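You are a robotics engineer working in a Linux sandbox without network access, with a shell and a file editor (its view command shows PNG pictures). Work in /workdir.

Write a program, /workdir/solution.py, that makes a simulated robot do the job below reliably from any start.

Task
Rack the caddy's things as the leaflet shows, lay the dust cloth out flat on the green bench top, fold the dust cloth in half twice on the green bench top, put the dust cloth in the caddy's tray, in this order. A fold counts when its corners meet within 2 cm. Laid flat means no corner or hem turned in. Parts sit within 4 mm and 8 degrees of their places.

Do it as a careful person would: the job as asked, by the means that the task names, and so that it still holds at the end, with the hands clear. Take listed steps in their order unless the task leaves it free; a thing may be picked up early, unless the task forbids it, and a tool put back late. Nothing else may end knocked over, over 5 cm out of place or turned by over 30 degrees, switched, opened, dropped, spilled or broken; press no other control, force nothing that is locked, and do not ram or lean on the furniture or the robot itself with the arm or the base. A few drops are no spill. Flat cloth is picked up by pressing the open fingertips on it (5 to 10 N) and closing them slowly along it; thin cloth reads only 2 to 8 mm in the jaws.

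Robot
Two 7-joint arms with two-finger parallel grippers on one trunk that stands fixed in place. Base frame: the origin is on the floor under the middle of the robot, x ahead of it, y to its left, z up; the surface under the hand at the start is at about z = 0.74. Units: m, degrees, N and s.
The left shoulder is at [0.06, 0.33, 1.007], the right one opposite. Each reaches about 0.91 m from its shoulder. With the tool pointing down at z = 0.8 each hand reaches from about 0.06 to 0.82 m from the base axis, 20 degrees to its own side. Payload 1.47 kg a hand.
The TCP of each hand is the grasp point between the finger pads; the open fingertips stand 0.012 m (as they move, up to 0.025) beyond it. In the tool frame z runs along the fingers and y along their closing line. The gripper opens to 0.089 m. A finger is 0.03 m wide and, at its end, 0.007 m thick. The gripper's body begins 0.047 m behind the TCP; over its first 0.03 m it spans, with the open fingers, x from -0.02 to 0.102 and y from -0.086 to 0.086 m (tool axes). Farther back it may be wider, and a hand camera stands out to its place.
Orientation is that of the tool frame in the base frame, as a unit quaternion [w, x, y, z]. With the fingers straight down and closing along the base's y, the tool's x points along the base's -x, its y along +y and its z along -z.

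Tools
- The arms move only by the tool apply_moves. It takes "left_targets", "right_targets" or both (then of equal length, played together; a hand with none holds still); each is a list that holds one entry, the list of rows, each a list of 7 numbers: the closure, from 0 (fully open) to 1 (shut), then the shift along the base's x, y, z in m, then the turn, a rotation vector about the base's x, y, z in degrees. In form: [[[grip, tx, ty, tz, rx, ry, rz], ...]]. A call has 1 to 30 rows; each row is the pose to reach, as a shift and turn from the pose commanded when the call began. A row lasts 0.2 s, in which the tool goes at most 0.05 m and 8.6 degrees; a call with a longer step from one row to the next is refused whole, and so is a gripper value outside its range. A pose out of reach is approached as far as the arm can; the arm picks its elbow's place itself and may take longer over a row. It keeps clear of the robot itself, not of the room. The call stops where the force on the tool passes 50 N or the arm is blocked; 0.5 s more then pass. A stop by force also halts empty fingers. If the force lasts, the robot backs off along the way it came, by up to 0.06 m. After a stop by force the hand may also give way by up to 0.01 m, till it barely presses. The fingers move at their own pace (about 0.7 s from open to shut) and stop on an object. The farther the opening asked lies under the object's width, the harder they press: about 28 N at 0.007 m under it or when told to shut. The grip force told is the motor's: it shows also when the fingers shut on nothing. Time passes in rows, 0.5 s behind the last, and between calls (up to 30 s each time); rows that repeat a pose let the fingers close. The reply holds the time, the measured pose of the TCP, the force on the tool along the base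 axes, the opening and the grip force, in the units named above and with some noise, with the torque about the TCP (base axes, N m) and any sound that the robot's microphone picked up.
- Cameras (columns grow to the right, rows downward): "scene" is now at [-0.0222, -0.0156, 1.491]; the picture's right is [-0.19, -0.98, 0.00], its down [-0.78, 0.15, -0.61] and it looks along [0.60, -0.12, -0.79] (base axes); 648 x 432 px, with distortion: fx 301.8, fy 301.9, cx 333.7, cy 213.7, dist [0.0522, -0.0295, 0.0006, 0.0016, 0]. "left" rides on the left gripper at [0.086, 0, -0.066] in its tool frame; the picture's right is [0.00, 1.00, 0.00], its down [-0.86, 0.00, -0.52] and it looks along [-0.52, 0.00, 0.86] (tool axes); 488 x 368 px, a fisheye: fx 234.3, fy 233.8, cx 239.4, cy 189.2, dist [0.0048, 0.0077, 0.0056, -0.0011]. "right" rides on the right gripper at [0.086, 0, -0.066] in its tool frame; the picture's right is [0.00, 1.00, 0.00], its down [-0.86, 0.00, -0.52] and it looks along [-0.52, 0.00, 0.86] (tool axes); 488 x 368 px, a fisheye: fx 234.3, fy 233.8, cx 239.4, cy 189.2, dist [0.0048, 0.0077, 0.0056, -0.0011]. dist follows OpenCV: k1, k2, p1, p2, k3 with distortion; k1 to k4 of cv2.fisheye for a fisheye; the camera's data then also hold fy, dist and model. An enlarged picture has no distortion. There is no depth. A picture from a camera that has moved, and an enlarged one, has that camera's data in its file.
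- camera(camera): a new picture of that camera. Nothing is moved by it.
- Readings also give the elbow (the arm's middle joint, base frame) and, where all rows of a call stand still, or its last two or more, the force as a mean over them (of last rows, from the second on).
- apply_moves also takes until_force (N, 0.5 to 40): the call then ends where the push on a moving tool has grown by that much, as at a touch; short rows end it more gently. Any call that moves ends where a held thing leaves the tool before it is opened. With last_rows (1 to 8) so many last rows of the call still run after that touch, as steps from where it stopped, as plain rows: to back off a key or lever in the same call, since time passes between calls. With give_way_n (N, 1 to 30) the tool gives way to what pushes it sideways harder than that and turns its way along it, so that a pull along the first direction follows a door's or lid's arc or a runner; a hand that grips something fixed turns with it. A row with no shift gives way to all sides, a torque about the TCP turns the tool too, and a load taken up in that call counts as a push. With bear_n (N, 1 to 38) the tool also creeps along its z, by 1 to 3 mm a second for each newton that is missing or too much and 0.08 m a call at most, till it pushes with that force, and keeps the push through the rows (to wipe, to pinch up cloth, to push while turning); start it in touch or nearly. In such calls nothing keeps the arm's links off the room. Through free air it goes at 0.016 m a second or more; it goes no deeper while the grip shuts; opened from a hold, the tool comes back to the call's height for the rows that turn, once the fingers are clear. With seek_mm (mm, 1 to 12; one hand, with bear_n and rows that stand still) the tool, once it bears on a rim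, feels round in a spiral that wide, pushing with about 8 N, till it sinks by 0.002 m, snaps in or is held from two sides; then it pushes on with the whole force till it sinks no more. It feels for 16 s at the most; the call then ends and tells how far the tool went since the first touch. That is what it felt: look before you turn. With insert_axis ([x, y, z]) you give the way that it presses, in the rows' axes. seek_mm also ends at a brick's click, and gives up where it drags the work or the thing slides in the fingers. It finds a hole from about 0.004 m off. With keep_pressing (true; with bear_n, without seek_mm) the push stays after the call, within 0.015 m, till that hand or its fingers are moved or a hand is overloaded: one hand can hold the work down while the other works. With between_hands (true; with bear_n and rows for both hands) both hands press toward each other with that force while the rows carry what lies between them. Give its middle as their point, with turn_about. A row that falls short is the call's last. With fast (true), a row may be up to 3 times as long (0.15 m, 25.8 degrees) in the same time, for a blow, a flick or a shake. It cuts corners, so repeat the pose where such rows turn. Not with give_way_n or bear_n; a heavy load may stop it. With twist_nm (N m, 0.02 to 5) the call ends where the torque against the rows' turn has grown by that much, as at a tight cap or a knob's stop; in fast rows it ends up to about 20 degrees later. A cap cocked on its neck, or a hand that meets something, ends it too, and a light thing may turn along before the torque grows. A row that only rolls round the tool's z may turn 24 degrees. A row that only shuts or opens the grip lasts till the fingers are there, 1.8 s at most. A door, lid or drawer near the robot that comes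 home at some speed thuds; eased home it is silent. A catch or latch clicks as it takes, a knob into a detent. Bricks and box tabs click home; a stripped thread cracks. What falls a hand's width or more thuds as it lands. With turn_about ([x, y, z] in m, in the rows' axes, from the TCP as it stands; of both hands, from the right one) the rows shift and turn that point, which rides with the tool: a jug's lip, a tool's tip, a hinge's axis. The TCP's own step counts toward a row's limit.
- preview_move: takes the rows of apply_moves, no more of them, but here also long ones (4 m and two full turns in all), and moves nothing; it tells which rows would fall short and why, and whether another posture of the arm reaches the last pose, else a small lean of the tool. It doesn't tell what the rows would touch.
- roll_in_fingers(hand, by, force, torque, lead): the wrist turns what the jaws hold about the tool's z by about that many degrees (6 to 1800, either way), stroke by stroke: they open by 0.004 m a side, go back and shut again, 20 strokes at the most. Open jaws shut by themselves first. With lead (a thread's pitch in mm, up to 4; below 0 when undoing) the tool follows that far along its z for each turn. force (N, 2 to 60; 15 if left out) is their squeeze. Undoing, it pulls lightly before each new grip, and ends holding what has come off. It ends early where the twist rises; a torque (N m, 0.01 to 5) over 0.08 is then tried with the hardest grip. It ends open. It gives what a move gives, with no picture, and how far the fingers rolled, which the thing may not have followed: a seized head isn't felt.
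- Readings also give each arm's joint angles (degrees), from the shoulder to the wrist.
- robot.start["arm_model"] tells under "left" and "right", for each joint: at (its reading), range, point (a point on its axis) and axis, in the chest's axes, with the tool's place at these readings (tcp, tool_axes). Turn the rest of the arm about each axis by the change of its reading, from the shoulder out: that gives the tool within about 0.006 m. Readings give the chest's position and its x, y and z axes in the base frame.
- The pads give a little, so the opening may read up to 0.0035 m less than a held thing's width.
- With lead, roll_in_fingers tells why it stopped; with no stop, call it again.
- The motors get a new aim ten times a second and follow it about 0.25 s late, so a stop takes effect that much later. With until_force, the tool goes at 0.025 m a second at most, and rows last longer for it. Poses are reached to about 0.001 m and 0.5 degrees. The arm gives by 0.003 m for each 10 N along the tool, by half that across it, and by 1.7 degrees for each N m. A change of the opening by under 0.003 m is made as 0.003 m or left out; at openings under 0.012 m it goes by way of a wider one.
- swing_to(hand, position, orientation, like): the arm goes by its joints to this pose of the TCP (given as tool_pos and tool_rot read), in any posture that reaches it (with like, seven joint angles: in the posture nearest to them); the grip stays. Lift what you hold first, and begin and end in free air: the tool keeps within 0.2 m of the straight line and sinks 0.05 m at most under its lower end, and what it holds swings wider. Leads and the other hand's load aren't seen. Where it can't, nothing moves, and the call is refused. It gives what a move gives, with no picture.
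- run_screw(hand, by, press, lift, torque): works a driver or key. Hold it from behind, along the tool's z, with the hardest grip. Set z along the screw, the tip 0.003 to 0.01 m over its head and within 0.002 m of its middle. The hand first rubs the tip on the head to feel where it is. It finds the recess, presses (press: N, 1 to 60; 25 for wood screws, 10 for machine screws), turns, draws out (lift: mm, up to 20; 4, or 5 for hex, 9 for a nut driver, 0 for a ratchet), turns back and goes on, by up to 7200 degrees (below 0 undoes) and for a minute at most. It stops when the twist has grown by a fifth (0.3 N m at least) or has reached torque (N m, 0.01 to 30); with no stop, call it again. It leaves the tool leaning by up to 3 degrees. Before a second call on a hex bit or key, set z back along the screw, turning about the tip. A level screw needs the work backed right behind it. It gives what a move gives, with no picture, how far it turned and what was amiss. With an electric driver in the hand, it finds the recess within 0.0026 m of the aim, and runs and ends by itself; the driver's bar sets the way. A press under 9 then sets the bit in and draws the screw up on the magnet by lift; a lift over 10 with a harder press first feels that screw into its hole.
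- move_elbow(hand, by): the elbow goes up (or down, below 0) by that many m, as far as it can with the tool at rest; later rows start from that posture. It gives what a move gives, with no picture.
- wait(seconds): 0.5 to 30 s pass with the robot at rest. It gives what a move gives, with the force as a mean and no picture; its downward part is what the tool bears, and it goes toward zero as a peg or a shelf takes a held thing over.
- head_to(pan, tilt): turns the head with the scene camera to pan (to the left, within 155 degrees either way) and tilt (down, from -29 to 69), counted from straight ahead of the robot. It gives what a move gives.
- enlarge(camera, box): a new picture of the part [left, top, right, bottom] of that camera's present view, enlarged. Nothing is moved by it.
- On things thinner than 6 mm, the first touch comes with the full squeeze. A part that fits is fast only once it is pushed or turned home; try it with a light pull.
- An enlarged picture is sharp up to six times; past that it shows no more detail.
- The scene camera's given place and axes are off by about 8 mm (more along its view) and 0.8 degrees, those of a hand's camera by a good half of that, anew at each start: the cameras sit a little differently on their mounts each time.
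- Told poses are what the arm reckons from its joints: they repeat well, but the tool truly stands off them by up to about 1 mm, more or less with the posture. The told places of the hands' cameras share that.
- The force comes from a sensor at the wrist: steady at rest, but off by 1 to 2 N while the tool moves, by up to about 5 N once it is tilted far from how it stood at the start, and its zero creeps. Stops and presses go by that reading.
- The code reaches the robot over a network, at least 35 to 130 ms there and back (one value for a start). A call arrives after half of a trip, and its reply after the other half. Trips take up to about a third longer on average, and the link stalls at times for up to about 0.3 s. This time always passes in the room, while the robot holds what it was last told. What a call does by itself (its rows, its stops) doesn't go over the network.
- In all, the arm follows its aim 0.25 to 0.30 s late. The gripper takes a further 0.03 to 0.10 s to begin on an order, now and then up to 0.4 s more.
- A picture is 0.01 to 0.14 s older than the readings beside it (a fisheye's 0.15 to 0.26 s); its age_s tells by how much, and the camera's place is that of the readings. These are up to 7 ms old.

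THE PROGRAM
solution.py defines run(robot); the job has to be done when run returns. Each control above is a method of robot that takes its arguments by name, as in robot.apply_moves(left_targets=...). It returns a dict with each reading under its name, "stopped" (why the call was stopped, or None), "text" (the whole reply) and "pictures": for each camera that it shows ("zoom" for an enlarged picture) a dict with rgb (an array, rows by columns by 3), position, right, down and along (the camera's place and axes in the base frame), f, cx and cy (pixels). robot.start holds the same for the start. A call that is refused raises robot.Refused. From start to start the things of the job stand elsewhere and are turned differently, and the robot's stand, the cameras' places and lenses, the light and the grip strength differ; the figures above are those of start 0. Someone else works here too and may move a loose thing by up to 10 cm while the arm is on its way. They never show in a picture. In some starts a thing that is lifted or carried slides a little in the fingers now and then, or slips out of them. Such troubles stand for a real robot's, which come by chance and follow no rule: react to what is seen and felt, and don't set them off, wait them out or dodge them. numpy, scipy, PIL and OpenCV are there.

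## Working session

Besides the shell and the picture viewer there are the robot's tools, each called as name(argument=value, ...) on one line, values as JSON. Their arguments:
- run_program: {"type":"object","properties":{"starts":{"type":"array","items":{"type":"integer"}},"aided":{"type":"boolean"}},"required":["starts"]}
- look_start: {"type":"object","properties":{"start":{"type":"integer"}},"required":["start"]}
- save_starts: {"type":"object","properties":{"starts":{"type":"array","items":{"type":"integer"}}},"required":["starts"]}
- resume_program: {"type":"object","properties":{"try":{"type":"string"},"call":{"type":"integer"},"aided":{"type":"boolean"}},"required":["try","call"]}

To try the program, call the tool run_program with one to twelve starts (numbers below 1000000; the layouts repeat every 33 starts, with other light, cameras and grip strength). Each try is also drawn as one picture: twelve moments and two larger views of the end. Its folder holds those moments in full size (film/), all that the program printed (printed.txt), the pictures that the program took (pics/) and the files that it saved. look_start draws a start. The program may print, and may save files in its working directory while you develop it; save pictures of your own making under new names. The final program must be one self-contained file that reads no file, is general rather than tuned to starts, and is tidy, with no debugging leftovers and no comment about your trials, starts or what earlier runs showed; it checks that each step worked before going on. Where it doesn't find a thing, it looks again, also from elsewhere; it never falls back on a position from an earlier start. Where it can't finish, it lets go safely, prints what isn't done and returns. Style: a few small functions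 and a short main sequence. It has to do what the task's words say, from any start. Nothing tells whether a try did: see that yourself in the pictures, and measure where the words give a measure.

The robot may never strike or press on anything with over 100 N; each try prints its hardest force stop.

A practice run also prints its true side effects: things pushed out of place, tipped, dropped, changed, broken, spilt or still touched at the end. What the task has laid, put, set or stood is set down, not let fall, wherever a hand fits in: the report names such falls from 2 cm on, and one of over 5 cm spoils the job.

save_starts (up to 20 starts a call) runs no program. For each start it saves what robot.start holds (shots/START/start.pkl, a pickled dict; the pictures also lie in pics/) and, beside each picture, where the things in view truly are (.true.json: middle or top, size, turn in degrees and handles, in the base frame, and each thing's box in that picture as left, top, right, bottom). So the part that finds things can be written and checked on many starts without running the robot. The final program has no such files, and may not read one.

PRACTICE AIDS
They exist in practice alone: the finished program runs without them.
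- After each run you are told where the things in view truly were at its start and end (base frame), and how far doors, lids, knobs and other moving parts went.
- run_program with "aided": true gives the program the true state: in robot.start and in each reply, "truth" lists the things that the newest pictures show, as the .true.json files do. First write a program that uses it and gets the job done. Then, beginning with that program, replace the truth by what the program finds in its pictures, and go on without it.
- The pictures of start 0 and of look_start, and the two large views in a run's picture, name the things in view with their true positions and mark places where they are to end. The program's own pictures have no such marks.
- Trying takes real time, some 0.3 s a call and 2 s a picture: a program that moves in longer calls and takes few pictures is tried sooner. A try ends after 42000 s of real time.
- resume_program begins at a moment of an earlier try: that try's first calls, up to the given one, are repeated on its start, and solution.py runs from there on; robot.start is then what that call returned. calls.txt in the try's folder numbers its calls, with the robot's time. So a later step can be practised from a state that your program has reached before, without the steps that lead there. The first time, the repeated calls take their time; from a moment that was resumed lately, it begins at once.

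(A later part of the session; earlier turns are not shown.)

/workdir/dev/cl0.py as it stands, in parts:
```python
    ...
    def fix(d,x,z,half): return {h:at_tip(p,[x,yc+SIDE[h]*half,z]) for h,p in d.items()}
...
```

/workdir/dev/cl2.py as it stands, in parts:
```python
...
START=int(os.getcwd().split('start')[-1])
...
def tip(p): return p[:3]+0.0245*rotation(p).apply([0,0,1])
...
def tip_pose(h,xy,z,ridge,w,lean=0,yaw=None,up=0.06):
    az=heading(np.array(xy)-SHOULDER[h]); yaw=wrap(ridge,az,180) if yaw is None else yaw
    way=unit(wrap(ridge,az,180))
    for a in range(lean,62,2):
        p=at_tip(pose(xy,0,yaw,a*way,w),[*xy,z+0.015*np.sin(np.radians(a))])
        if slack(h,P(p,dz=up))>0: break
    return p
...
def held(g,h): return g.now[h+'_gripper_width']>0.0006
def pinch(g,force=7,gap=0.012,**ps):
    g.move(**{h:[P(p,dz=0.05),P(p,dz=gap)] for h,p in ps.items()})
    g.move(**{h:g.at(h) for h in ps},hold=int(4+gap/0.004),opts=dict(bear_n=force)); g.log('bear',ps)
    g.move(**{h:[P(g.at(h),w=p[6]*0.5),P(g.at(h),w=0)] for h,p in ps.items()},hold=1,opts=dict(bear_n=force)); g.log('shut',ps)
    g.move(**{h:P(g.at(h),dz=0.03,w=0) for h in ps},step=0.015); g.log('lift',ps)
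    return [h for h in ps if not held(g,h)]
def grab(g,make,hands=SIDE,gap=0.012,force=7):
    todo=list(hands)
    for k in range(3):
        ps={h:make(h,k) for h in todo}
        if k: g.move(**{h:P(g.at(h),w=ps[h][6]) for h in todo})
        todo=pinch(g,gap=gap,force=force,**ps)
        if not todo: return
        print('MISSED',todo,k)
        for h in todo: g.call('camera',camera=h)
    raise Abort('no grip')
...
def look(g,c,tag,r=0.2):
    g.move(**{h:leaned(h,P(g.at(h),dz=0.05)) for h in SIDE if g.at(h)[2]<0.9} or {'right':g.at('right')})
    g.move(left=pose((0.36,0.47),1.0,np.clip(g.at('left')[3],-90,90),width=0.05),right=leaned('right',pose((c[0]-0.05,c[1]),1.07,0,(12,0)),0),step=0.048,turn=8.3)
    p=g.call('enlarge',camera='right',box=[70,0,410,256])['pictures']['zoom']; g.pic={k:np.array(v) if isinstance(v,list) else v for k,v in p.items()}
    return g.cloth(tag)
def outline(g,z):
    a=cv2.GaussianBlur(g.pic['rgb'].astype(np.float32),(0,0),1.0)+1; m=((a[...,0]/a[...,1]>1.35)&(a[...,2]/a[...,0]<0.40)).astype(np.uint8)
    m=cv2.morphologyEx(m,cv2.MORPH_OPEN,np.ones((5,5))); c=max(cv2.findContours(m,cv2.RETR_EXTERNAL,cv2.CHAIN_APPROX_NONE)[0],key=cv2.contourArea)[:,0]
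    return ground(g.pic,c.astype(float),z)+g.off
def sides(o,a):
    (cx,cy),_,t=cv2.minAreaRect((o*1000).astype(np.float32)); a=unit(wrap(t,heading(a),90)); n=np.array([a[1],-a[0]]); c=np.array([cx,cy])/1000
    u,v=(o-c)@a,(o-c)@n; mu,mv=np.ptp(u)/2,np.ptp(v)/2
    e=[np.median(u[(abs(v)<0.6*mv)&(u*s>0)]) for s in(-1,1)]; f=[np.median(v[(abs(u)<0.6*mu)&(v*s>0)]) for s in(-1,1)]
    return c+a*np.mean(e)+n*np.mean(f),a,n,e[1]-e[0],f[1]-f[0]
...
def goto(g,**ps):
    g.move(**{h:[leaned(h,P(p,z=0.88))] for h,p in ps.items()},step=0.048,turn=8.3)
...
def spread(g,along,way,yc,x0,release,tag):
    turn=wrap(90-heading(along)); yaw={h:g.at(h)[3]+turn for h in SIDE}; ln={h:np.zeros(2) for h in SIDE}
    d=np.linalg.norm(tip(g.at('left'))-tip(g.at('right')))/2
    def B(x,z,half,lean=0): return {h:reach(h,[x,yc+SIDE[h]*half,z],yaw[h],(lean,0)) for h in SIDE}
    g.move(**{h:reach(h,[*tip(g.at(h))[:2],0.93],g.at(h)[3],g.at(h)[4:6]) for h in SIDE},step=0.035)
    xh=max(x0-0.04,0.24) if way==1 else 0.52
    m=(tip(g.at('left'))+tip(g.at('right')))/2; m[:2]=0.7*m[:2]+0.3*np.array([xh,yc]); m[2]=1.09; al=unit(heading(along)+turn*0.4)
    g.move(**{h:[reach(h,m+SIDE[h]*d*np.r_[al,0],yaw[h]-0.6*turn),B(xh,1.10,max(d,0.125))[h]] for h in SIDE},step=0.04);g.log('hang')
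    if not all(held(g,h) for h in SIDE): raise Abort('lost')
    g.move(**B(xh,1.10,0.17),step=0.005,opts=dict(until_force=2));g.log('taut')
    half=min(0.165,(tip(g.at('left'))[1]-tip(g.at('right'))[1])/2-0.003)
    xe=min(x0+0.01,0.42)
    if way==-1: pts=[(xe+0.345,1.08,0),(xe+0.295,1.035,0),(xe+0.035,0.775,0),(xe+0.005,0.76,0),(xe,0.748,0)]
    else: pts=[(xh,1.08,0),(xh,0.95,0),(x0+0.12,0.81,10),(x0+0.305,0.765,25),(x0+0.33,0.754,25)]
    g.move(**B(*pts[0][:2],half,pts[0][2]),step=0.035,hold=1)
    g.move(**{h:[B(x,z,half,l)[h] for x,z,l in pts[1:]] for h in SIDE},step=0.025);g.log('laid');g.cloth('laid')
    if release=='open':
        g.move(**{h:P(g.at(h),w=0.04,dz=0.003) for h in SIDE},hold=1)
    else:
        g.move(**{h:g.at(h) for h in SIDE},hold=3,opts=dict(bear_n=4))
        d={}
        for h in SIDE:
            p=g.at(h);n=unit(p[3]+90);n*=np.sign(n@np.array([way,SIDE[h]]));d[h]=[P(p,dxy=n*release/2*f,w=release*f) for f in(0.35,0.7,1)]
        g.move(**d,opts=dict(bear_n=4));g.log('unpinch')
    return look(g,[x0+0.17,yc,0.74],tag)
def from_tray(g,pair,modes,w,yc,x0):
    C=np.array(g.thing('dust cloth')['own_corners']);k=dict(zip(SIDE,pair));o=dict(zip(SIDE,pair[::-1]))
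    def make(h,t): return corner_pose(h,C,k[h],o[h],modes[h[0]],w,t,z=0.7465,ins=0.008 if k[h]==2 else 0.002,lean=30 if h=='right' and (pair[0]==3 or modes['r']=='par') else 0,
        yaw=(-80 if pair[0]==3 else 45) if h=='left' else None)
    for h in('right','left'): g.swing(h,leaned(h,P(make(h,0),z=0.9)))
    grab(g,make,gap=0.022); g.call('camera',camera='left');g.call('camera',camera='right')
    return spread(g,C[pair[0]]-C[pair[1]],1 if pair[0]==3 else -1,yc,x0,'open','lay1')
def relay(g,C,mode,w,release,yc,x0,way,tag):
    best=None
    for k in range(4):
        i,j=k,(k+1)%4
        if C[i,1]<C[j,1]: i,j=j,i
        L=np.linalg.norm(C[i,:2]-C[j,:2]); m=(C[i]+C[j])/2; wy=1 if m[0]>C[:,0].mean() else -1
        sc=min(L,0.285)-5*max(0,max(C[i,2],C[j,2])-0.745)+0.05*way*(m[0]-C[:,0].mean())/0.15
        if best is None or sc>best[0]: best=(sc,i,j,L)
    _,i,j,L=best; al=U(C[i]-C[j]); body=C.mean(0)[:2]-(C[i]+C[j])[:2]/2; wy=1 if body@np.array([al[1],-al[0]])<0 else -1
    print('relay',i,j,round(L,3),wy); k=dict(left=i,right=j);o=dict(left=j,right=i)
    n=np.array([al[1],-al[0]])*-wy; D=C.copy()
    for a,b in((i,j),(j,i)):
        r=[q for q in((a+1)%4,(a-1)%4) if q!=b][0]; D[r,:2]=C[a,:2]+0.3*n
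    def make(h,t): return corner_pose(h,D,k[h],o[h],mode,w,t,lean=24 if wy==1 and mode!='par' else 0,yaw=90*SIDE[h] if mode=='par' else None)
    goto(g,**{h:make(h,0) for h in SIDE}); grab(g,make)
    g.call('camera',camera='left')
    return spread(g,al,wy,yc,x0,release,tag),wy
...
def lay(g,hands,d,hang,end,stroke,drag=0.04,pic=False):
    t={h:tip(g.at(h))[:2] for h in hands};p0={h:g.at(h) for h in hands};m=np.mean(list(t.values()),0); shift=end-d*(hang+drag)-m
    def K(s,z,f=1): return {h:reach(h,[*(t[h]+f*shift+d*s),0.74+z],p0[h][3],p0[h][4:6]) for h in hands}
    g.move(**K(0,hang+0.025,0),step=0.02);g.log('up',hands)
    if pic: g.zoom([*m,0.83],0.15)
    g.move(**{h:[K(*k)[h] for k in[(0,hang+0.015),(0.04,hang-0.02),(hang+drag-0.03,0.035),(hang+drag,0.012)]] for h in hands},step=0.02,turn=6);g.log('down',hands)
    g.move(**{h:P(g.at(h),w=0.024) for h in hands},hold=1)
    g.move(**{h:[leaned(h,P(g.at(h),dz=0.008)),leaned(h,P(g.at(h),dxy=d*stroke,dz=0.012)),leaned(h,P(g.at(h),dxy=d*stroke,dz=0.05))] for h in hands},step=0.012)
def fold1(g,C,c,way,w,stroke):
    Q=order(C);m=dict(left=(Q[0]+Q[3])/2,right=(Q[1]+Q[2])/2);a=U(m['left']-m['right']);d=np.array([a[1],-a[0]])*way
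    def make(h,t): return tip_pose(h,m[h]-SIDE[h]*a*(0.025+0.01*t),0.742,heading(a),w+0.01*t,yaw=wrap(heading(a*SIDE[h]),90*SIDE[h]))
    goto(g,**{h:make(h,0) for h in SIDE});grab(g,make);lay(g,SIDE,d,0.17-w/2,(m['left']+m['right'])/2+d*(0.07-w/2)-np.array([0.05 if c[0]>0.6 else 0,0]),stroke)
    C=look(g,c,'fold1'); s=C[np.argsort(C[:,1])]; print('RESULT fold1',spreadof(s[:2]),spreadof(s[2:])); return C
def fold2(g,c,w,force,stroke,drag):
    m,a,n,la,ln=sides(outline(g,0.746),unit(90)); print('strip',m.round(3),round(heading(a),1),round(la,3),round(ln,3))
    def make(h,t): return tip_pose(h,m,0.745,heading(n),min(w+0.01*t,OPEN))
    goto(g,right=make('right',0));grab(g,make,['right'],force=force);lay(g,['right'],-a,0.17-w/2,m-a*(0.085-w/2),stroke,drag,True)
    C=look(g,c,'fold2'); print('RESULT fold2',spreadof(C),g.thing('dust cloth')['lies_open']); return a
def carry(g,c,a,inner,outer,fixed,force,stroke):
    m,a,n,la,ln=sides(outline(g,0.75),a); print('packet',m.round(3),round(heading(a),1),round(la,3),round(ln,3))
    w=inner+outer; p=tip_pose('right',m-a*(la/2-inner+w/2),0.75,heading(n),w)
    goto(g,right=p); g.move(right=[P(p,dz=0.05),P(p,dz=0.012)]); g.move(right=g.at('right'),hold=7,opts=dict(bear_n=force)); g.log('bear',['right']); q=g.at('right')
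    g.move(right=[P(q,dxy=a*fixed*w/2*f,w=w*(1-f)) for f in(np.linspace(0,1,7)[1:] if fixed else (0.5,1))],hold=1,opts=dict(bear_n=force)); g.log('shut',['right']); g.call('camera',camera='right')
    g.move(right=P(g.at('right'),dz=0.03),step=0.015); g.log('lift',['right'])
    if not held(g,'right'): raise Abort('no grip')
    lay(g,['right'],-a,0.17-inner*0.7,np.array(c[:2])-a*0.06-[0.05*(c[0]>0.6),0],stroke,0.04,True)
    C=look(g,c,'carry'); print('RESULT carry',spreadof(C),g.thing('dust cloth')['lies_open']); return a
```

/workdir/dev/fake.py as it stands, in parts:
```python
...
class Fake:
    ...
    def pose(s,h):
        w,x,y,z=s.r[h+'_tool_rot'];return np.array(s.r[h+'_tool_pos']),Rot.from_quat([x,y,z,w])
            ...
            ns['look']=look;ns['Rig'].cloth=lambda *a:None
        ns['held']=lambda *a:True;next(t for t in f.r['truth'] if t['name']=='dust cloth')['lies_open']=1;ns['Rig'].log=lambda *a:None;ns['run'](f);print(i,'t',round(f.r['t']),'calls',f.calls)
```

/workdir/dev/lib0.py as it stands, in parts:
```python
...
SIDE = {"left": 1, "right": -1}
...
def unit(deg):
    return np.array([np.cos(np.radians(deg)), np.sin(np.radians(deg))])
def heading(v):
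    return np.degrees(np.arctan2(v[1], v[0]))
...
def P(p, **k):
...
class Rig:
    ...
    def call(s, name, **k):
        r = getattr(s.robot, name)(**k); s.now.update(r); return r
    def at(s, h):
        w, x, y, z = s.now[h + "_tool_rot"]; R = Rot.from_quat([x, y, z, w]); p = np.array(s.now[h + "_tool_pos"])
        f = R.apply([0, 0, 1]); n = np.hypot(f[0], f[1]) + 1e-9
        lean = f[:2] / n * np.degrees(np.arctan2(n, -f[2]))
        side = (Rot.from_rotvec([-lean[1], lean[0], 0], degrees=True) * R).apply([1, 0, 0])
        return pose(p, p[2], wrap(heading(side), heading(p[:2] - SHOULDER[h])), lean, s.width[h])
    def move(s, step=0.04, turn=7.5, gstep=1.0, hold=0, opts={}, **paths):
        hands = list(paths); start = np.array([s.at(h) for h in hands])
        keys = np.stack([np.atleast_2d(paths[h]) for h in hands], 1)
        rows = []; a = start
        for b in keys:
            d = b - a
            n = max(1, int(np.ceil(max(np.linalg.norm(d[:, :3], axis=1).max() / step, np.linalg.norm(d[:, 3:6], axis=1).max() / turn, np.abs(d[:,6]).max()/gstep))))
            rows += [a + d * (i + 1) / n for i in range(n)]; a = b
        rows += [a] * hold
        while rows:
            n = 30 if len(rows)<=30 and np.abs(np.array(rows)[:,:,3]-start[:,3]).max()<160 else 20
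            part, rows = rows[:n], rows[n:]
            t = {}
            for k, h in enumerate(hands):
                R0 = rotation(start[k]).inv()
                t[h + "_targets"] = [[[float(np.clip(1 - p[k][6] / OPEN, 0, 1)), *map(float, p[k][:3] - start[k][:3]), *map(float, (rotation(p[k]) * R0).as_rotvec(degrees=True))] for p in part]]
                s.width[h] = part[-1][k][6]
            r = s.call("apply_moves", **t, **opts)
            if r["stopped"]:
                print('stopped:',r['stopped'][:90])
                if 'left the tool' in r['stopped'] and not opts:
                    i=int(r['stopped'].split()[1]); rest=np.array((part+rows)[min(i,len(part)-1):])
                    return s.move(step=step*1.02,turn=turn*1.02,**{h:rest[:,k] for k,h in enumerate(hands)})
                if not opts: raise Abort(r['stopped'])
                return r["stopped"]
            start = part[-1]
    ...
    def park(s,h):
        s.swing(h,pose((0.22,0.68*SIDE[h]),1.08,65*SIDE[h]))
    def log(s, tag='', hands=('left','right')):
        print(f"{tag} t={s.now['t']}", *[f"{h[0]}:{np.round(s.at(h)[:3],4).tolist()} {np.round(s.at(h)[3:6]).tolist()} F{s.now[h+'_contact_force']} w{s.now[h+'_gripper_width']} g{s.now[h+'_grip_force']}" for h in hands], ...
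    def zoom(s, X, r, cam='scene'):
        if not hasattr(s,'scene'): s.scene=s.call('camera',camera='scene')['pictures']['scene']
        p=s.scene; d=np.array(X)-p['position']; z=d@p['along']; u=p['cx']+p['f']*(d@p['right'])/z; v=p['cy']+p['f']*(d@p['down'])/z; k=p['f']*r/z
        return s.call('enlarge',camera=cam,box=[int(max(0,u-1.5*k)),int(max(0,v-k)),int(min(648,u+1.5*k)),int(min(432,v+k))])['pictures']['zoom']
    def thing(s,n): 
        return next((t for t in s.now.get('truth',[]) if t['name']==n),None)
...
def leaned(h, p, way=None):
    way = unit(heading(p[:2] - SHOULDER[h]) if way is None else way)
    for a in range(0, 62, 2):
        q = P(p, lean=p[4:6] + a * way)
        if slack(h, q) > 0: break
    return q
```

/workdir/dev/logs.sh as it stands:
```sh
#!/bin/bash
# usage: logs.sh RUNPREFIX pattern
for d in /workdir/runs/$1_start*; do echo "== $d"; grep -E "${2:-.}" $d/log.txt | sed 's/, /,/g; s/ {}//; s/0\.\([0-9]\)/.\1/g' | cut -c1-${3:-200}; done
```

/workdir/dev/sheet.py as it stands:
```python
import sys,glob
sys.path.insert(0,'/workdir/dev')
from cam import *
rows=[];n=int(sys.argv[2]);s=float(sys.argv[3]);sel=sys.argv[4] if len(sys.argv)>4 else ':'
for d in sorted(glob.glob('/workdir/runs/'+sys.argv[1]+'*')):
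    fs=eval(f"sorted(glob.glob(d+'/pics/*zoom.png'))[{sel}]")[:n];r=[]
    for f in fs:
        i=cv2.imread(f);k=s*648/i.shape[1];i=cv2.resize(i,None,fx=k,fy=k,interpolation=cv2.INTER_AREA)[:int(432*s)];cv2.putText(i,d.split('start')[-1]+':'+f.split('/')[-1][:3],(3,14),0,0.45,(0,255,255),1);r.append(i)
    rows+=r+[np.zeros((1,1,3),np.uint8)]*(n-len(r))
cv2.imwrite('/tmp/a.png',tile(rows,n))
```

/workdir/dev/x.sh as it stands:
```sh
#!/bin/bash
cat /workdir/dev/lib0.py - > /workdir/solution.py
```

View /tmp/a.png

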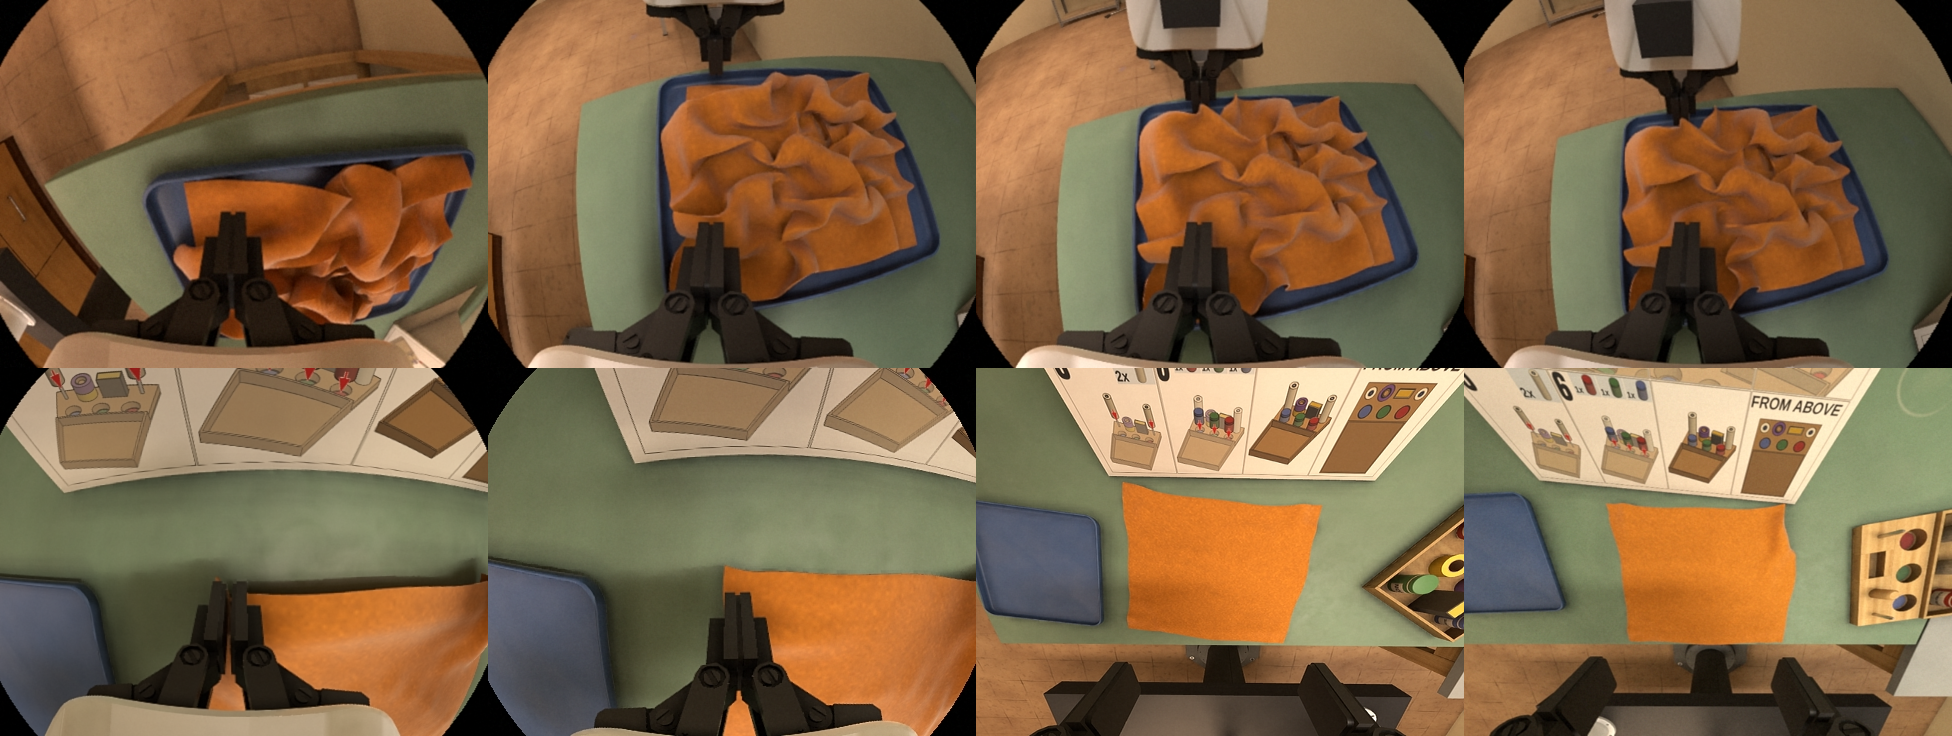

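```bash
cd /workdir
sed -i "s/int(r\['stopped'\].split()\[1\])/int(r['stopped'].split('row ')[1].split()[0])/" dev/lib0.py
python3 - <<'E'
s=open('dev/cl2.py').read()
a=s.index('def pinch(');b=s.index('def grab(')
s=s[:a]+'''def touch(g,hands):
    for k in range(3):
        todo=[h for h in hands if k==0 or g.now[h+'_contact_force'][2]<1.0]
        if not todo or (k and len(hands)==1): return
        g.move(**{h:P(g.at(h),dz=-0.05) for h in todo},step=0.005,opts=dict(until_force=3))
        hands=todo
def pinch(g,force=7,gap=0.012,fix={},n=2,up=0.03,**ps):
    g.move(**{h:[leaned(h,P(p,dz=0.04)),P(p,dz=gap)] for h,p in ps.items()})
    touch(g,list(ps))
    g.move(**{h:g.at(h) for h in ps},hold=3,opts=dict(bear_n=force)); g.log('bear',ps); g.pinched={h:g.at(h) for h in ps}
    n=10 if fix else n; fs=list(np.linspace(0,0.72,n)[1:])+[1] if n>2 else [0.5,1]
    g.move(**{h:[P(g.at(h),dxy=fix.get(h,0)*p[6]/2*f,w=p[6]*(1-f)) for f in fs] for h,p in ps.items()},hold=3 if fix else 1,opts=dict(bear_n=force)); g.log('shut',ps)
    g.move(**{h:P(g.at(h),dz=up,w=0) for h in ps},step=0.015); g.log('lift',ps)
    return [h for h in ps if not held(g,h)]
'''+s[b:]
s=s.replace("def grab(g,make,hands=SIDE,gap=0.012,force=7):","def grab(g,make,hands=SIDE,gap=0.012,force=7,**kw):").replace("todo=pinch(g,gap=gap,force=force,**ps)","todo=pinch(g,gap=gap,force=force+3*k,**kw,**ps)")
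s=s.replace("goto(g,**{h:make(h,0) for h in SIDE}); grab(g,make)\n    g.call('camera',camera='left')","goto(g,**{h:make(h,0) for h in SIDE}); grab(g,make,force=9,fix={h:-SIDE[h]*al*1.1 for h in SIDE})")
s=s.replace("d=np.linalg.norm(tip(g.at('left'))-tip(g.at('right')))/2","d=np.linalg.norm(tip(g.at('left'))-tip(g.at('right')))/2-0.004").replace("max(d,0.125)","max(d,0.10)")
s=s.replace("xe=min(x0+0.01,0.42)","xe=x0+0.015").replace("[(xe+0.345,1.08,0),(xe+0.295,1.035,0),(xe+0.035,0.775,0),(xe+0.005,0.76,0),(xe,0.748,0)]","[(xe+0.31,1.05,0),(xe+0.265,1.005,0),(xe+0.035,0.775,0),(xe+0.005,0.76,0),(xe,0.752,0)]")
s=s.replace("grab(g,make,gap=0.022); g.call('camera',camera='left');g.call('camera',camera='right')","grab(g,make,gap=0.03)")
s=s.replace("box=[70,0,410,256]","box=[60,40,420,280]")
s=s.replace("def fold2(g,c,w,force,stroke,drag):","def fold2(g,c,w,force,n_,stroke=0.03,drag=0.04):").replace("grab(g,make,['right'],force=force);lay(g,['right'],-a,0.17-w/2","grab(g,make,['right'],force=force,n=n_);lay(g,['right'],-a,0.17-w/2")
s=s.replace("g.move(right=g.at('right'),hold=7,opts=dict(bear_n=force))","touch(g,['right']); g.move(right=g.at('right'),hold=3,opts=dict(bear_n=force))")
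s+='''def probe(g,tag,xy,ridge,w,force,fix=None,n=2,tilt=(0,0)):
    h='right' if xy[1]<0.06 else 'left'; p=tip_pose(h,xy,0.745,ridge,w); p[4:6]+=tilt
    g.move(**{h:P(p,z=0.84)}); pinch(g,force=force,fix={} if fix is None else {h:fix},n=n,up=0.06,**{h:p})
    print('PROBE',tag,w,force,n,'z',g.pinched[h][2].round(4),'->',g.now[h+'_gripper_width']); g.zoom([*xy,0.77],0.10)
    g.move(**{h:P(g.at(h),dz=-0.052)},step=0.02); g.move(**{h:g.at(h)},hold=3,opts=dict(bear_n=5)); q=g.at(h)
    g.move(**{h:[P(q,dxy=-(0 if fix is None else fix)*w/2*f,w=w*f) for f in(0.35,0.7,1.05)]},opts=dict(bear_n=5)); g.move(**{h:P(g.at(h),dz=0.07)})
    if h=='left': g.move(left=pose((0.36,0.47),1.0,0,width=0.05),step=0.048)
'''
open('dev/cl2.py','w').write(s)
E
cat > /tmp/m.py <<'E'
V={6:((.035,7,0),(.05,7),(.05,7,2),(.05,15,2),(.05,20,2),(0.035,0.012,1,7,0.03)),
   10:((.045,7,0),(.05,15),(.06,10,2),(.045,22,2),(.05,10,2),(0.05,0.012,1,10,0.03)),
   14:((.025,10,0),(.06,10),(.05,10,8),(.07,10,2),(.045,15,2),(0.024,0.012,1,7,0.0)),
   21:((.035,15,0),(.045,22),(.05,4,2),(.06,20,2),(.05,14,8),(0.035,0.012,0,15,0.03)),
   25:((.035,7,4),(.07,10),(.04,15,2),(.05,10,2),(.06,20,2),(0.035,0.012,1,15,0.03)),
   28:((.055,10,0),(.05,10),(.055,15,2),(.05,28,2),(.05,28,2),(0.05,0.003,0,25,0.03))}
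def run(robot):
    if '/runs/' in os.getcwd(): sys.stdout=open('log.txt','w',buffering=1)
    g=Rig(robot); E,T,O1,O2,f2,f3=V[START]; g.off=np.zeros(2)
    for h in SIDE: g.park(h)
    g.call('head_to',pan=0,tilt=50); g.scene=g.call('camera',camera='scene')['pictures']['scene']
    x0=g.thing('green bench top')['top'][0]-0.32; yc={6:0.02,10:-0.05,14:-0.04,21:0,25:0.085,28:0.02}[START]; c=[x0+0.17,yc,0.74]
    try:
        C=from_tray(g,(1,2),dict(l='par',r='par'),0.045,yc,x0); way=1
        for k in range(3):
            C,wy=relay(g,C,'perp',0.05,0.055,yc,x0,way,f'lay{k+2}'); way=-wy
            if g.thing('dust cloth')['lies_open']>0.93: break
        else: return
        g.off=C.mean(0)[:2]-sides(outline(g,0.742),unit(90))[0]; print('off',g.off)
        fold1(g,C,c,1,0.05,0.03)
        m,a,n,la,ln=sides(outline(g,0.746),unit(90)); r=heading(n)
        w=E[0]+0.012; probe(g,'edge',m-a*(la/2-E[0]+w/2),r,w,E[1],fix=a,tilt=a*E[2])
        probe(g,'open',m-a*0.06-n*(ln/2-0.015),r,O1[0],O1[1],n=O1[2])
        probe(g,'open',m+a*0.06-n*(ln/2-0.015),r,O2[0],O2[1],n=O2[2]) if yc<0 else 0
        if yc>=0: g.move(right=P(g.at('right'),xy=(0.45,-0.25),z=0.9),step=0.048); probe(g,'open',m+a*0.065-n*(ln/2-0.015),r,O2[0],O2[1],n=O2[2])
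        g.move(right=P(g.at('right'),xy=(0.45,-0.25),z=0.9),step=0.048)
        probe(g,'top',m+a*(la/2-T[0]/2-0.008),r,T[0],T[1])
        look(g,c,'probed')
        a=fold2(g,c,*f2)
        carry(g,c,a,*f3)
    except Abort as e: print('ABORT',e); g.log('abort'); g.call('camera',camera='scene')
E
cat dev/cl2.py /tmp/m.py | dev/x.sh
sed -i "s/ns\['held'\]=lambda \*a:True;/ns['held']=lambda *a:True;ns['touch']=lambda *a:None;/" dev/fake.py
python3 dev/fake.py 6 10 14 21 25 28 | grep -v -E '^(RESULT|packet|strip|off|relay|PROBE)'
sed -i 's/i=cv2.resize(i,None,fx=k,fy=k,interpolation=cv2.INTER_AREA)\[:int(432\*s)\]/k=min(k,s*432\/i.shape[0]);i=cv2.resize(i,None,fx=k,fy=k,interpolation=cv2.INTER_AREA)/' dev/sheet.py
```

```text
6 t 188 calls 117
10 t 179 calls 114
14 t 180 calls 114
21 t 186 calls 116
25 t 191 calls 117
28 t 188 calls 117
```

run_program(starts=[6,10,14,21,25,28], aided=true)

```text
start 6: the program ran to its end; ended at 243 s after 132 calls; force stops 0; side effects: none; picture: runs/011_start6/film.png
truly, at the start (base frame, m): blue tester pot middle [0.44, -0.435, 0.774], turned -36.0 degrees; green tester pot middle [0.525, -0.317, 0.774], turned -36.0 degrees; red tester pot middle [0.644, -0.402, 0.774], turned -36.0 degrees; roller sleeve middle [0.601, -0.461, 0.796], turned -126.0 degrees; roller sleeve middle [0.559, -0.52, 0.796], turned -126.0 degrees; yellow edging tape middle [0.565, -0.386, 0.758], turned -126.0 degrees; purple edging tape middle [0.518, -0.451, 0.758], turned -126.0 degrees; sanding sponge middle [0.483, -0.376, 0.783], turned 144.0 degrees; dust cloth middle [0.55, 0.362, 0.757], its own corners [[0.678, 0.452, 0.745], [0.469, 0.479, 0.745], [0.412, 0.283, 0.755], [0.636, 0.247, 0.745]], 43% lying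 open; green bench top top [0.671, -0.02, 0.74], turned -90.0 degrees; caddy's tray top [0.542, -0.419, 0.746], turned -126.0 degrees; paint caddy middle [0.588, -0.452, 0.775], turned -126.0 degrees; leaflet middle [0.83, -0.012, 0.873], turned -91.0 degrees; cloth tray middle [0.55, 0.36, 0.748], turned -98.0 degrees
truly, at the end (base frame, m): blue tester pot middle [0.44, -0.435, 0.774], turned -36.0 degrees; green tester pot middle [0.525, -0.317, 0.774], turned -36.0 degrees; red tester pot middle [0.644, -0.402, 0.774], turned -36.0 degrees; roller sleeve middle [0.601, -0.461, 0.796], turned -126.0 degrees; roller sleeve middle [0.559, -0.52, 0.796], turned -126.0 degrees; yellow edging tape middle [0.565, -0.386, 0.758], turned -126.0 degrees; purple edging tape middle [0.518, -0.451, 0.758], turned -126.0 degrees; sanding sponge middle [0.483, -0.376, 0.783], turned 144.0 degrees; dust cloth middle [0.513, 0.032, 0.757], its own corners [[0.515, 0.172, 0.741], [0.432, 0.072, 0.743], [0.437, 0.09, 0.741], [0.534, -0.001, 0.741]], 27% lying open; green bench top top [0.671, -0.02, 0.74], turned -90.0 degrees; caddy's tray top [0.542, -0.419, 0.746], turned -126.0 degrees; cloth tray middle [0.55, 0.36, 0.748], turned -98.0 degrees; leaflet middle [0.83, -0.012, 0.873], turned -91.0 degrees

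start 10: the program ran to its end; ended at 256 s after 132 calls; force stops 0; side effects: none; picture: runs/011_start10/film.png
truly, at the start (base frame, m): blue tester pot middle [0.452, -0.516, 0.774], turned -1.0 degrees; green tester pot middle [0.454, -0.37, 0.774], turned -1.0 degrees; red tester pot middle [0.6, -0.372, 0.774], turned -1.0 degrees; roller sleeve middle [0.599, -0.445, 0.796], turned -91.0 degrees; roller sleeve middle [0.598, -0.518, 0.796], turned -91.0 degrees; yellow edging tape middle [0.527, -0.404, 0.758], turned -91.0 degrees; purple edging tape middle [0.526, -0.484, 0.758], turned -91.0 degrees; sanding sponge middle [0.453, -0.443, 0.783], turned 179.0 degrees; dust cloth middle [0.587, 0.28, 0.757], its own corners [[0.711, 0.376, 0.745], [0.501, 0.393, 0.745], [0.452, 0.195, 0.755], [0.678, 0.169, 0.745]], 42% lying open; green bench top top [0.721, -0.02, 0.74], turned -90.0 degrees; caddy's tray top [0.526, -0.444, 0.746], turned -91.0 degrees; paint caddy middle [0.583, -0.445, 0.775], turned -91.0 degrees; cloth tray middle [0.587, 0.278, 0.748], turned -96.0 degrees; leaflet middle [0.862, -0.042, 0.873], turned -93.0 degrees
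truly, at the end (base frame, m): blue tester pot middle [0.452, -0.516, 0.774], turned -1.0 degrees; green tester pot middle [0.454, -0.37, 0.774], turned -1.0 degrees; red tester pot middle [0.6, -0.372, 0.774], turned -1.0 degrees; roller sleeve middle [0.599, -0.445, 0.796], turned -91.0 degrees; roller sleeve middle [0.598, -0.518, 0.796], turned -91.0 degrees; yellow edging tape middle [0.527, -0.404, 0.758], turned -91.0 degrees; purple edging tape middle [0.526, -0.484, 0.758], turned -91.0 degrees; sanding sponge middle [0.453, -0.443, 0.783], turned 179.0 degrees; dust cloth middle [0.563, -0.067, 0.747], its own corners [[0.448, -0.023, 0.741], [0.536, 0.001, 0.752], [0.476, 0.007, 0.741], [0.484, -0.01, 0.743]], 27% lying open; green bench top top [0.721, -0.02, 0.74], turned -90.0 degrees; caddy's tray top [0.526, -0.444, 0.746], turned -91.0 degrees; cloth tray middle [0.587, 0.278, 0.748], turned -96.0 degrees; leaflet middle [0.862, -0.042, 0.873], turned -93.0 degrees

start 14: the program ran to its end; ended at 241 s after 128 calls; force stops 0; side effects: none; picture: runs/011_start14/film.png
truly, at the start (base frame, m): blue tester pot middle [0.634, -0.598, 0.774], turned 94.0 degrees; green tester pot middle [0.488, -0.608, 0.774], turned 94.0 degrees; red tester pot middle [0.478, -0.462, 0.774], turned 94.0 degrees; roller sleeve middle [0.551, -0.457, 0.796], turned 4.0 degrees; roller sleeve middle [0.624, -0.452, 0.796], turned 4.0 degrees; yellow edging tape middle [0.516, -0.533, 0.758], turned 4.0 degrees; purple edging tape middle [0.596, -0.527, 0.758], turned 4.0 degrees; sanding sponge middle [0.561, -0.603, 0.783], turned -86.0 degrees; dust cloth middle [0.44, 0.288, 0.757], its own corners [[0.544, 0.405, 0.745],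 [0.335, 0.383, 0.745], [0.323, 0.18, 0.755], [0.551, 0.196, 0.745]], 43% lying open; green bench top top [0.571, 0.03, 0.74], turned -90.0 degrees; caddy's tray top [0.556, -0.53, 0.746], turned 4.0 degrees; leaflet middle [0.72, 0.08, 0.873], turned -94.0 degrees; cloth tray middle [0.441, 0.286, 0.748], turned -85.0 degrees; paint caddy middle [0.552, -0.473, 0.775], turned 4.0 degrees
truly, at the end (base frame, m): blue tester pot middle [0.634, -0.598, 0.774], turned 94.0 degrees; green tester pot middle [0.488, -0.608, 0.774], turned 94.0 degrees; red tester pot middle [0.478, -0.462, 0.774], turned 94.0 degrees; roller sleeve middle [0.551, -0.457, 0.796], turned 4.0 degrees; roller sleeve middle [0.624, -0.452, 0.796], turned 4.0 degrees; yellow edging tape middle [0.516, -0.533, 0.758], turned 4.0 degrees; purple edging tape middle [0.596, -0.527, 0.758], turned 4.0 degrees; sanding sponge middle [0.561, -0.603, 0.783], turned -86.0 degrees; dust cloth middle [0.425, -0.032, 0.759], its own corners [[0.495, 0.057, 0.741], [0.334, 0.042, 0.741], [0.339, -0.03, 0.741], [0.425, -0.066, 0.741]], 26% lying open; green bench top top [0.571, 0.03, 0.74], turned -90.0 degrees; caddy's tray top [0.556, -0.53, 0.746], turned 4.0 degrees; cloth tray middle [0.441, 0.286, 0.748], turned -85.0 degrees; leaflet middle [0.72, 0.08, 0.873], turned -94.0 degrees

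start 21: the program ran to its end; ended at 251 s after 132 calls; force stops 0; side effects: none; picture: runs/011_start21/film.png
truly, at the start (base frame, m): blue tester pot middle [0.635, -0.641, 0.774], turned 32.0 degrees; green tester pot middle [0.556, -0.518, 0.774], turned 32.0 degrees; red tester pot middle [0.68, -0.44, 0.774], turned 32.0 degrees; roller sleeve middle [0.719, -0.501, 0.796], turned -58.0 degrees; roller sleeve middle [0.758, -0.563, 0.796], turned -58.0 degrees; yellow edging tape middle [0.636, -0.506, 0.758], turned -58.0 degrees; purple edging tape middle [0.679, -0.574, 0.758], turned -58.0 degrees; sanding sponge middle [0.595, -0.579, 0.783], turned -148.0 degrees; dust cloth middle [0.609, 0.321, 0.757], its own corners [[0.723, 0.427, 0.745], [0.513, 0.425, 0.745], [0.482, 0.224, 0.755], [0.71, 0.219, 0.745]], 42% lying open; green bench top top [0.771, -0.02, 0.74], turned -90.0 degrees; caddy's tray top [0.657, -0.54, 0.746], turned -58.0 degrees
truly, at the end (base frame, m): blue tester pot middle [0.635, -0.641, 0.774], turned 32.0 degrees; green tester pot middle [0.556, -0.518, 0.774], turned 32.0 degrees; red tester pot middle [0.68, -0.44, 0.774], turned 32.0 degrees; roller sleeve middle [0.719, -0.501, 0.796], turned -58.0 degrees; roller sleeve middle [0.758, -0.563, 0.796], turned -58.0 degrees; yellow edging tape middle [0.636, -0.506, 0.758], turned -58.0 degrees; purple edging tape middle [0.679, -0.574, 0.758], turned -58.0 degrees; sanding sponge middle [0.595, -0.579, 0.783], turned -148.0 degrees; dust cloth middle [0.578, 0.02, 0.759], its own corners [[0.507, 0.162, 0.741], [0.533, 0.06, 0.76], [0.541, -0.029, 0.741], [0.525, 0.053, 0.741]], 23% lying open; green bench top top [0.771, -0.02,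 0.74], turned -90.0 degrees; caddy's tray top [0.657, -0.54, 0.746], turned -58.0 degrees; cloth tray middle [0.609, 0.319, 0.748], turned -91.0 degrees; leaflet middle [0.919, -0.005, 0.873], turned -89.0 degrees

start 25: the program ran to its end; ended at 269 s after 133 calls; force stops 0; side effects: none; picture: runs/011_start25/film.png
truly, at the start (base frame, m): blue tester pot middle [0.608, -0.199, 0.774], turned -99.0 degrees; green tester pot middle [0.753, -0.222, 0.774], turned -99.0 degrees; red tester pot middle [0.73, -0.366, 0.774], turned -99.0 degrees; roller sleeve middle [0.658, -0.355, 0.796], turned 171.0 degrees; roller sleeve middle [0.586, -0.343, 0.796], turned 171.0 degrees; yellow edging tape middle [0.709, -0.289, 0.758], turned 171.0 degrees; purple edging tape middle [0.629, -0.276, 0.758], turned 171.0 degrees; sanding sponge middle [0.68, -0.21, 0.783], turned 81.0 degrees; dust cloth middle [0.714, 0.413, 0.757], its own corners [[0.841, 0.505, 0.745], [0.631, 0.528, 0.745], [0.577, 0.331, 0.755], [0.802, 0.299, 0.745]], 43% lying open; green bench top top [0.821, 0.03, 0.74], turned -90.0 degrees; caddy's tray top [0.669, -0.282, 0.746], turned 171.0 degrees; paint caddy middle [0.66, -0.339, 0.775], turned 171.0 degrees
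truly, at the end (base frame, m): blue tester pot middle [0.608, -0.199, 0.774], turned -99.0 degrees; green tester pot middle [0.753, -0.222, 0.774], turned -99.0 degrees; red tester pot middle [0.73, -0.366, 0.774], turned -99.0 degrees; roller sleeve middle [0.658, -0.355, 0.796], turned 171.0 degrees; roller sleeve middle [0.586, -0.343, 0.796], turned 171.0 degrees; yellow edging tape middle [0.709, -0.289, 0.758], turned 171.0 degrees; purple edging tape middle [0.629, -0.276, 0.758], turned 171.0 degrees; sanding sponge middle [0.68, -0.21, 0.783], turned 81.0 degrees; dust cloth middle [0.636, 0.103, 0.754], its own corners [[0.573, 0.185, 0.741], [0.578, 0.167, 0.743], [0.543, 0.12, 0.762], [0.652, 0.173, 0.751]], 30% lying open; green bench top top [0.821, 0.03, 0.74], turned -90.0 degrees; caddy's tray top [0.669, -0.282, 0.746], turned 171.0 degrees; leaflet middle [0.936, -0.013, 0.873], turned -90.0 degrees; cloth tray middle [0.715, 0.411, 0.748], turned -97.0 degrees

start 28: the program ran to its end; ended at 249 s after 132 calls; force stops 0; side effects: none; picture: runs/011_start28/film.png
truly, at the start (base frame, m): blue tester pot middle [0.708, -0.55, 0.774], turned 101.0 degrees; green tester pot middle [0.565, -0.579, 0.774], turned 101.0 degrees; red tester pot middle [0.536, -0.435, 0.774], turned 101.0 degrees; roller sleeve middle [0.608, -0.421, 0.796], turned 11.0 degrees; roller sleeve middle [0.68, -0.407, 0.796], turned 11.0 degrees; yellow edging tape middle [0.583, -0.501, 0.758], turned 11.0 degrees; purple edging tape middle [0.662, -0.485, 0.758], turned 11.0 degrees; sanding sponge middle [0.637, -0.564, 0.783], turned -79.0 degrees; dust cloth middle [0.626, 0.422, 0.757], its own corners [[0.735, 0.534, 0.745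], [0.525, 0.522, 0.745], [0.504, 0.319, 0.755], [0.732, 0.325, 0.745]], 43% lying open; green bench top top [0.721, 0.08, 0.74], turned -90.0 degrees; caddy's tray top [0.622, -0.493, 0.746], turned 11.0 degrees
truly, at the end (base frame, m): blue tester pot middle [0.708, -0.55, 0.774], turned 101.0 degrees; green tester pot middle [0.565, -0.579, 0.774], turned 101.0 degrees; red tester pot middle [0.536, -0.435, 0.774], turned 101.0 degrees; roller sleeve middle [0.608, -0.421, 0.796], turned 11.0 degrees; roller sleeve middle [0.68, -0.407, 0.796], turned 11.0 degrees; yellow edging tape middle [0.583, -0.501, 0.758], turned 11.0 degrees; purple edging tape middle [0.662, -0.485, 0.758], turned 11.0 degrees; sanding sponge middle [0.637, -0.564, 0.783], turned -79.0 degrees; dust cloth middle [0.584, 0.015, 0.753], its own corners [[0.62, 0.137, 0.745], [0.49, 0.025, 0.741], [0.587, 0.074, 0.741], [0.575, 0.098, 0.741]], 30% lying open; green bench top top [0.721, 0.08, 0.74], turned -90.0 degrees; caddy's tray top [0.622, -0.493, 0.746], turned 11.0 degrees; cloth tray middle [0.626, 0.42, 0.748], turned -88.0 degrees; leaflet middle [0.861, 0.075, 0.873], turned -98.0 degrees
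```

```bash
cd /workdir; dev/logs.sh 011 '^(lay[0-9]|MISS|ABORT|RESULT|PROBE)' 130;  python3 dev/sheet.py 011 12 0.27 -12:
```

```text
== /workdir/runs/011_start10
lay1 cloth [[.708,.099,.741],[.415,.097,.741],[.38,-.225,.704],[.689,-.24,.741]] .772 .93
lay2 cloth [[.745,.105,.747],[.413,.112,.741],[.411,-.227,.741],[.746,-.215,.741]] .754 .99
RESULT fold1 9 10
PROBE edge .056999999999999995 7 2 z .7626 -> .0048
PROBE open .06 10 2 z .7634 -> .0048
PROBE open .045 22 2 z .7658 -> .004
PROBE top .05 15 2 z .7628 -> .0128
RESULT fold2 27 .27
RESULT carry 91 .27
== /workdir/runs/011_start14
lay1 cloth [[.557,.11,.741],[.249,.108,.741],[.222,-.2,.706],[.538,-.229,.741]] .772 .91
lay2 cloth [[.596,.126,.743],[.263,.123,.741],[.262,-.215,.741],[.595,-.202,.741]] .75 1.0
RESULT fold1 9 9
PROBE edge .037000000000000005 10 2 z .7654 -> .0024
PROBE open .05 10 8 z .7652 -> .0036
PROBE open .07 10 2 z .7607 -> .0044
PROBE top .06 10 2 z .7612 -> .0028
RESULT fold2 178 .26
RESULT carry 179 .26
== /workdir/runs/011_start21
lay1 cloth [[.759,.159,.741],[.447,.15,.741],[.425,-.169,.717],[.754,-.181,.741]] .772 .93
lay2 cloth [[.799,.171,.741],[.463,.166,.741],[.461,-.174,.741],[.78,-.142,.741]] .749 1.0
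RESULT fold1 111 30
PROBE edge .047 15 2 z .7636 -> .0043
PROBE open .05 4 2 z .7659 -> .0043
PROBE open .06 20 2 z .7622 -> .0043
PROBE top .045 22 2 z .7639 -> .0023
RESULT fold2 146 .25
RESULT carry 194 .23
== /workdir/runs/011_start25
lay1 cloth [[.804,.252,.741],[.487,.229,.713],[.474,-.091,.719],[.803,-.088,.743]] .747 .96
lay2 cloth [[.846,.258,.743],[.511,.246,.741],[.518,-.091,.741],[.84,-.079,.75]] .753 1.0
RESULT fold1 111 26
PROBE edge .047 7 2 z .765 -> .0032
PROBE open .04 15 2 z .767 -> .0004
PROBE open .05 10 2 z .7651 -> .0024
PROBE top .07 10 2 z .7607 -> .004
RESULT fold2 75 .25
RESULT carry 121 .3
== /workdir/runs/011_start28
lay1 cloth [[.709,.181,.741],[.417,.169,.741],[.366,-.146,.732],[.693,-.16,.741]] .772 .91
lay2 cloth [[.748,.174,.744],[.413,.183,.741],[.417,-.156,.741],[.74,-.12,.741]] .758 .96
RESULT fold1 22 19
PROBE edge .067 10 2 z .7597 -> .0043
PROBE open .055 15 2 z .7637 -> .0023
PROBE open .05 28 2 z .7594 -> .0023
PROBE top .05 10 2 z .7635 -> .002
RESULT fold2 173 .25
RESULT carry 172 .3
== /workdir/runs/011_start6
lay1 cloth [[.657,.182,.741],[.328,.156,.722],[.319,-.147,.722],[.654,-.158,.741]] .772 .94
lay2 cloth [[.698,.19,.742],[.36,.173,.741],[.373,-.166,.741],[.702,-.129,.749]] .754 1.0
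RESULT fold1 10 11
PROBE edge .047 7 2 z .7634 -> .0065
PROBE open .05 7 2 z .7647 -> .0024
PROBE open .05 15 2 z .7647 -> .0024
PROBE top .05 7 2 z .7646 -> .0032
RESULT fold2 200 .3
RESULT carry 174 .27
```

View /tmp/a.png

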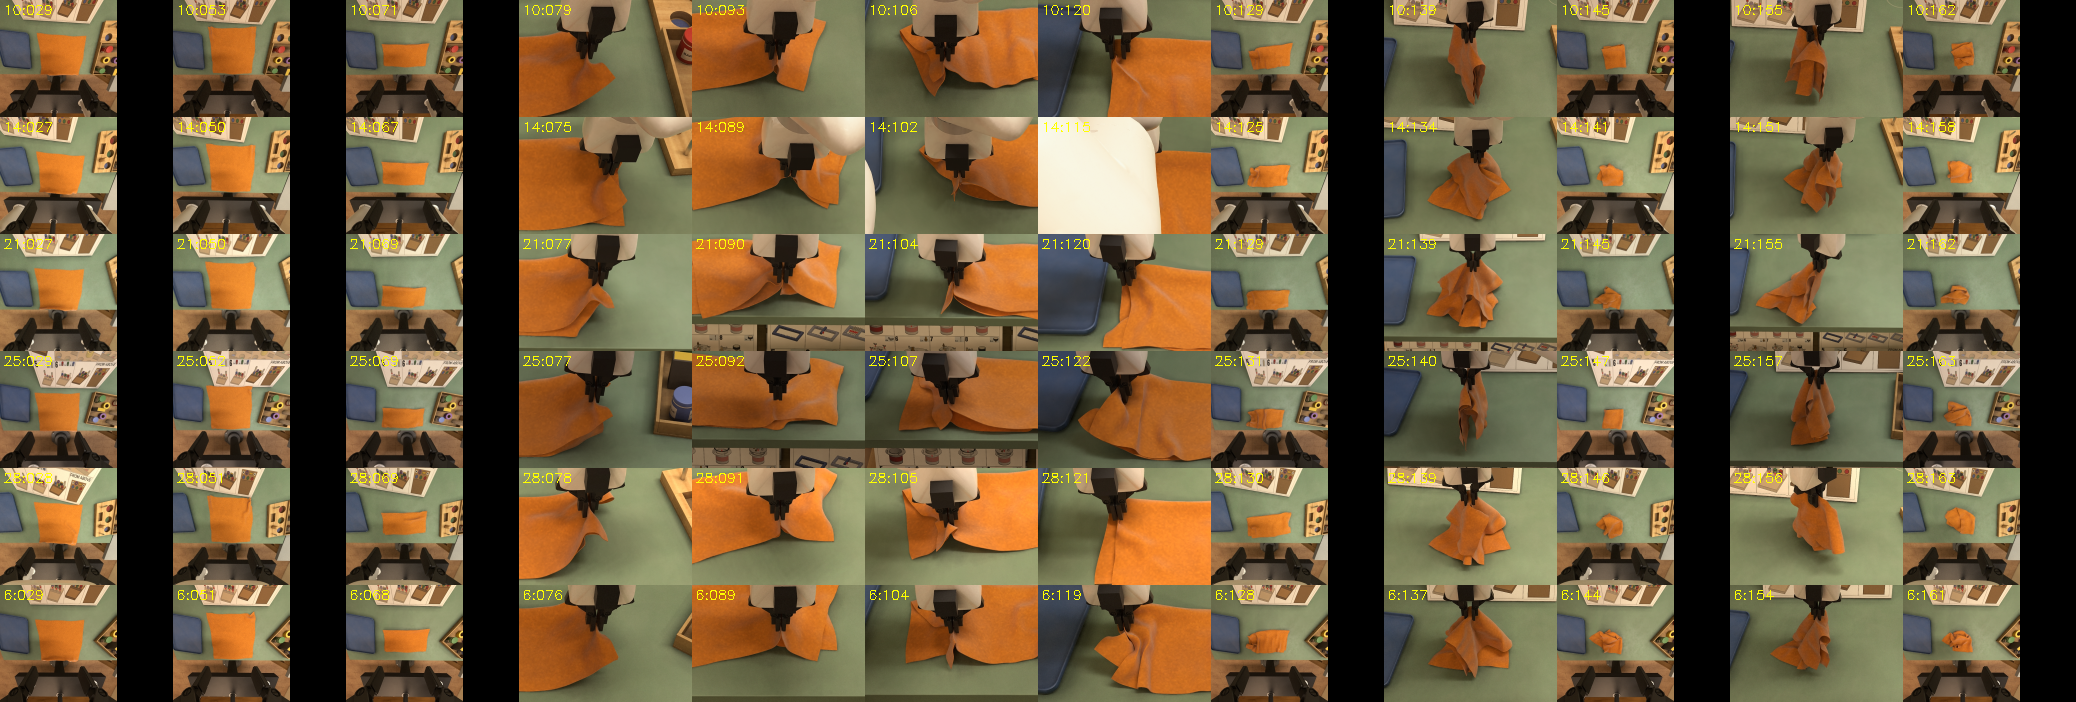

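```bash
cd /workdir; python3 dev/sheet.py 011 4 0.62 -9:-5
```

```text
(no output)
```

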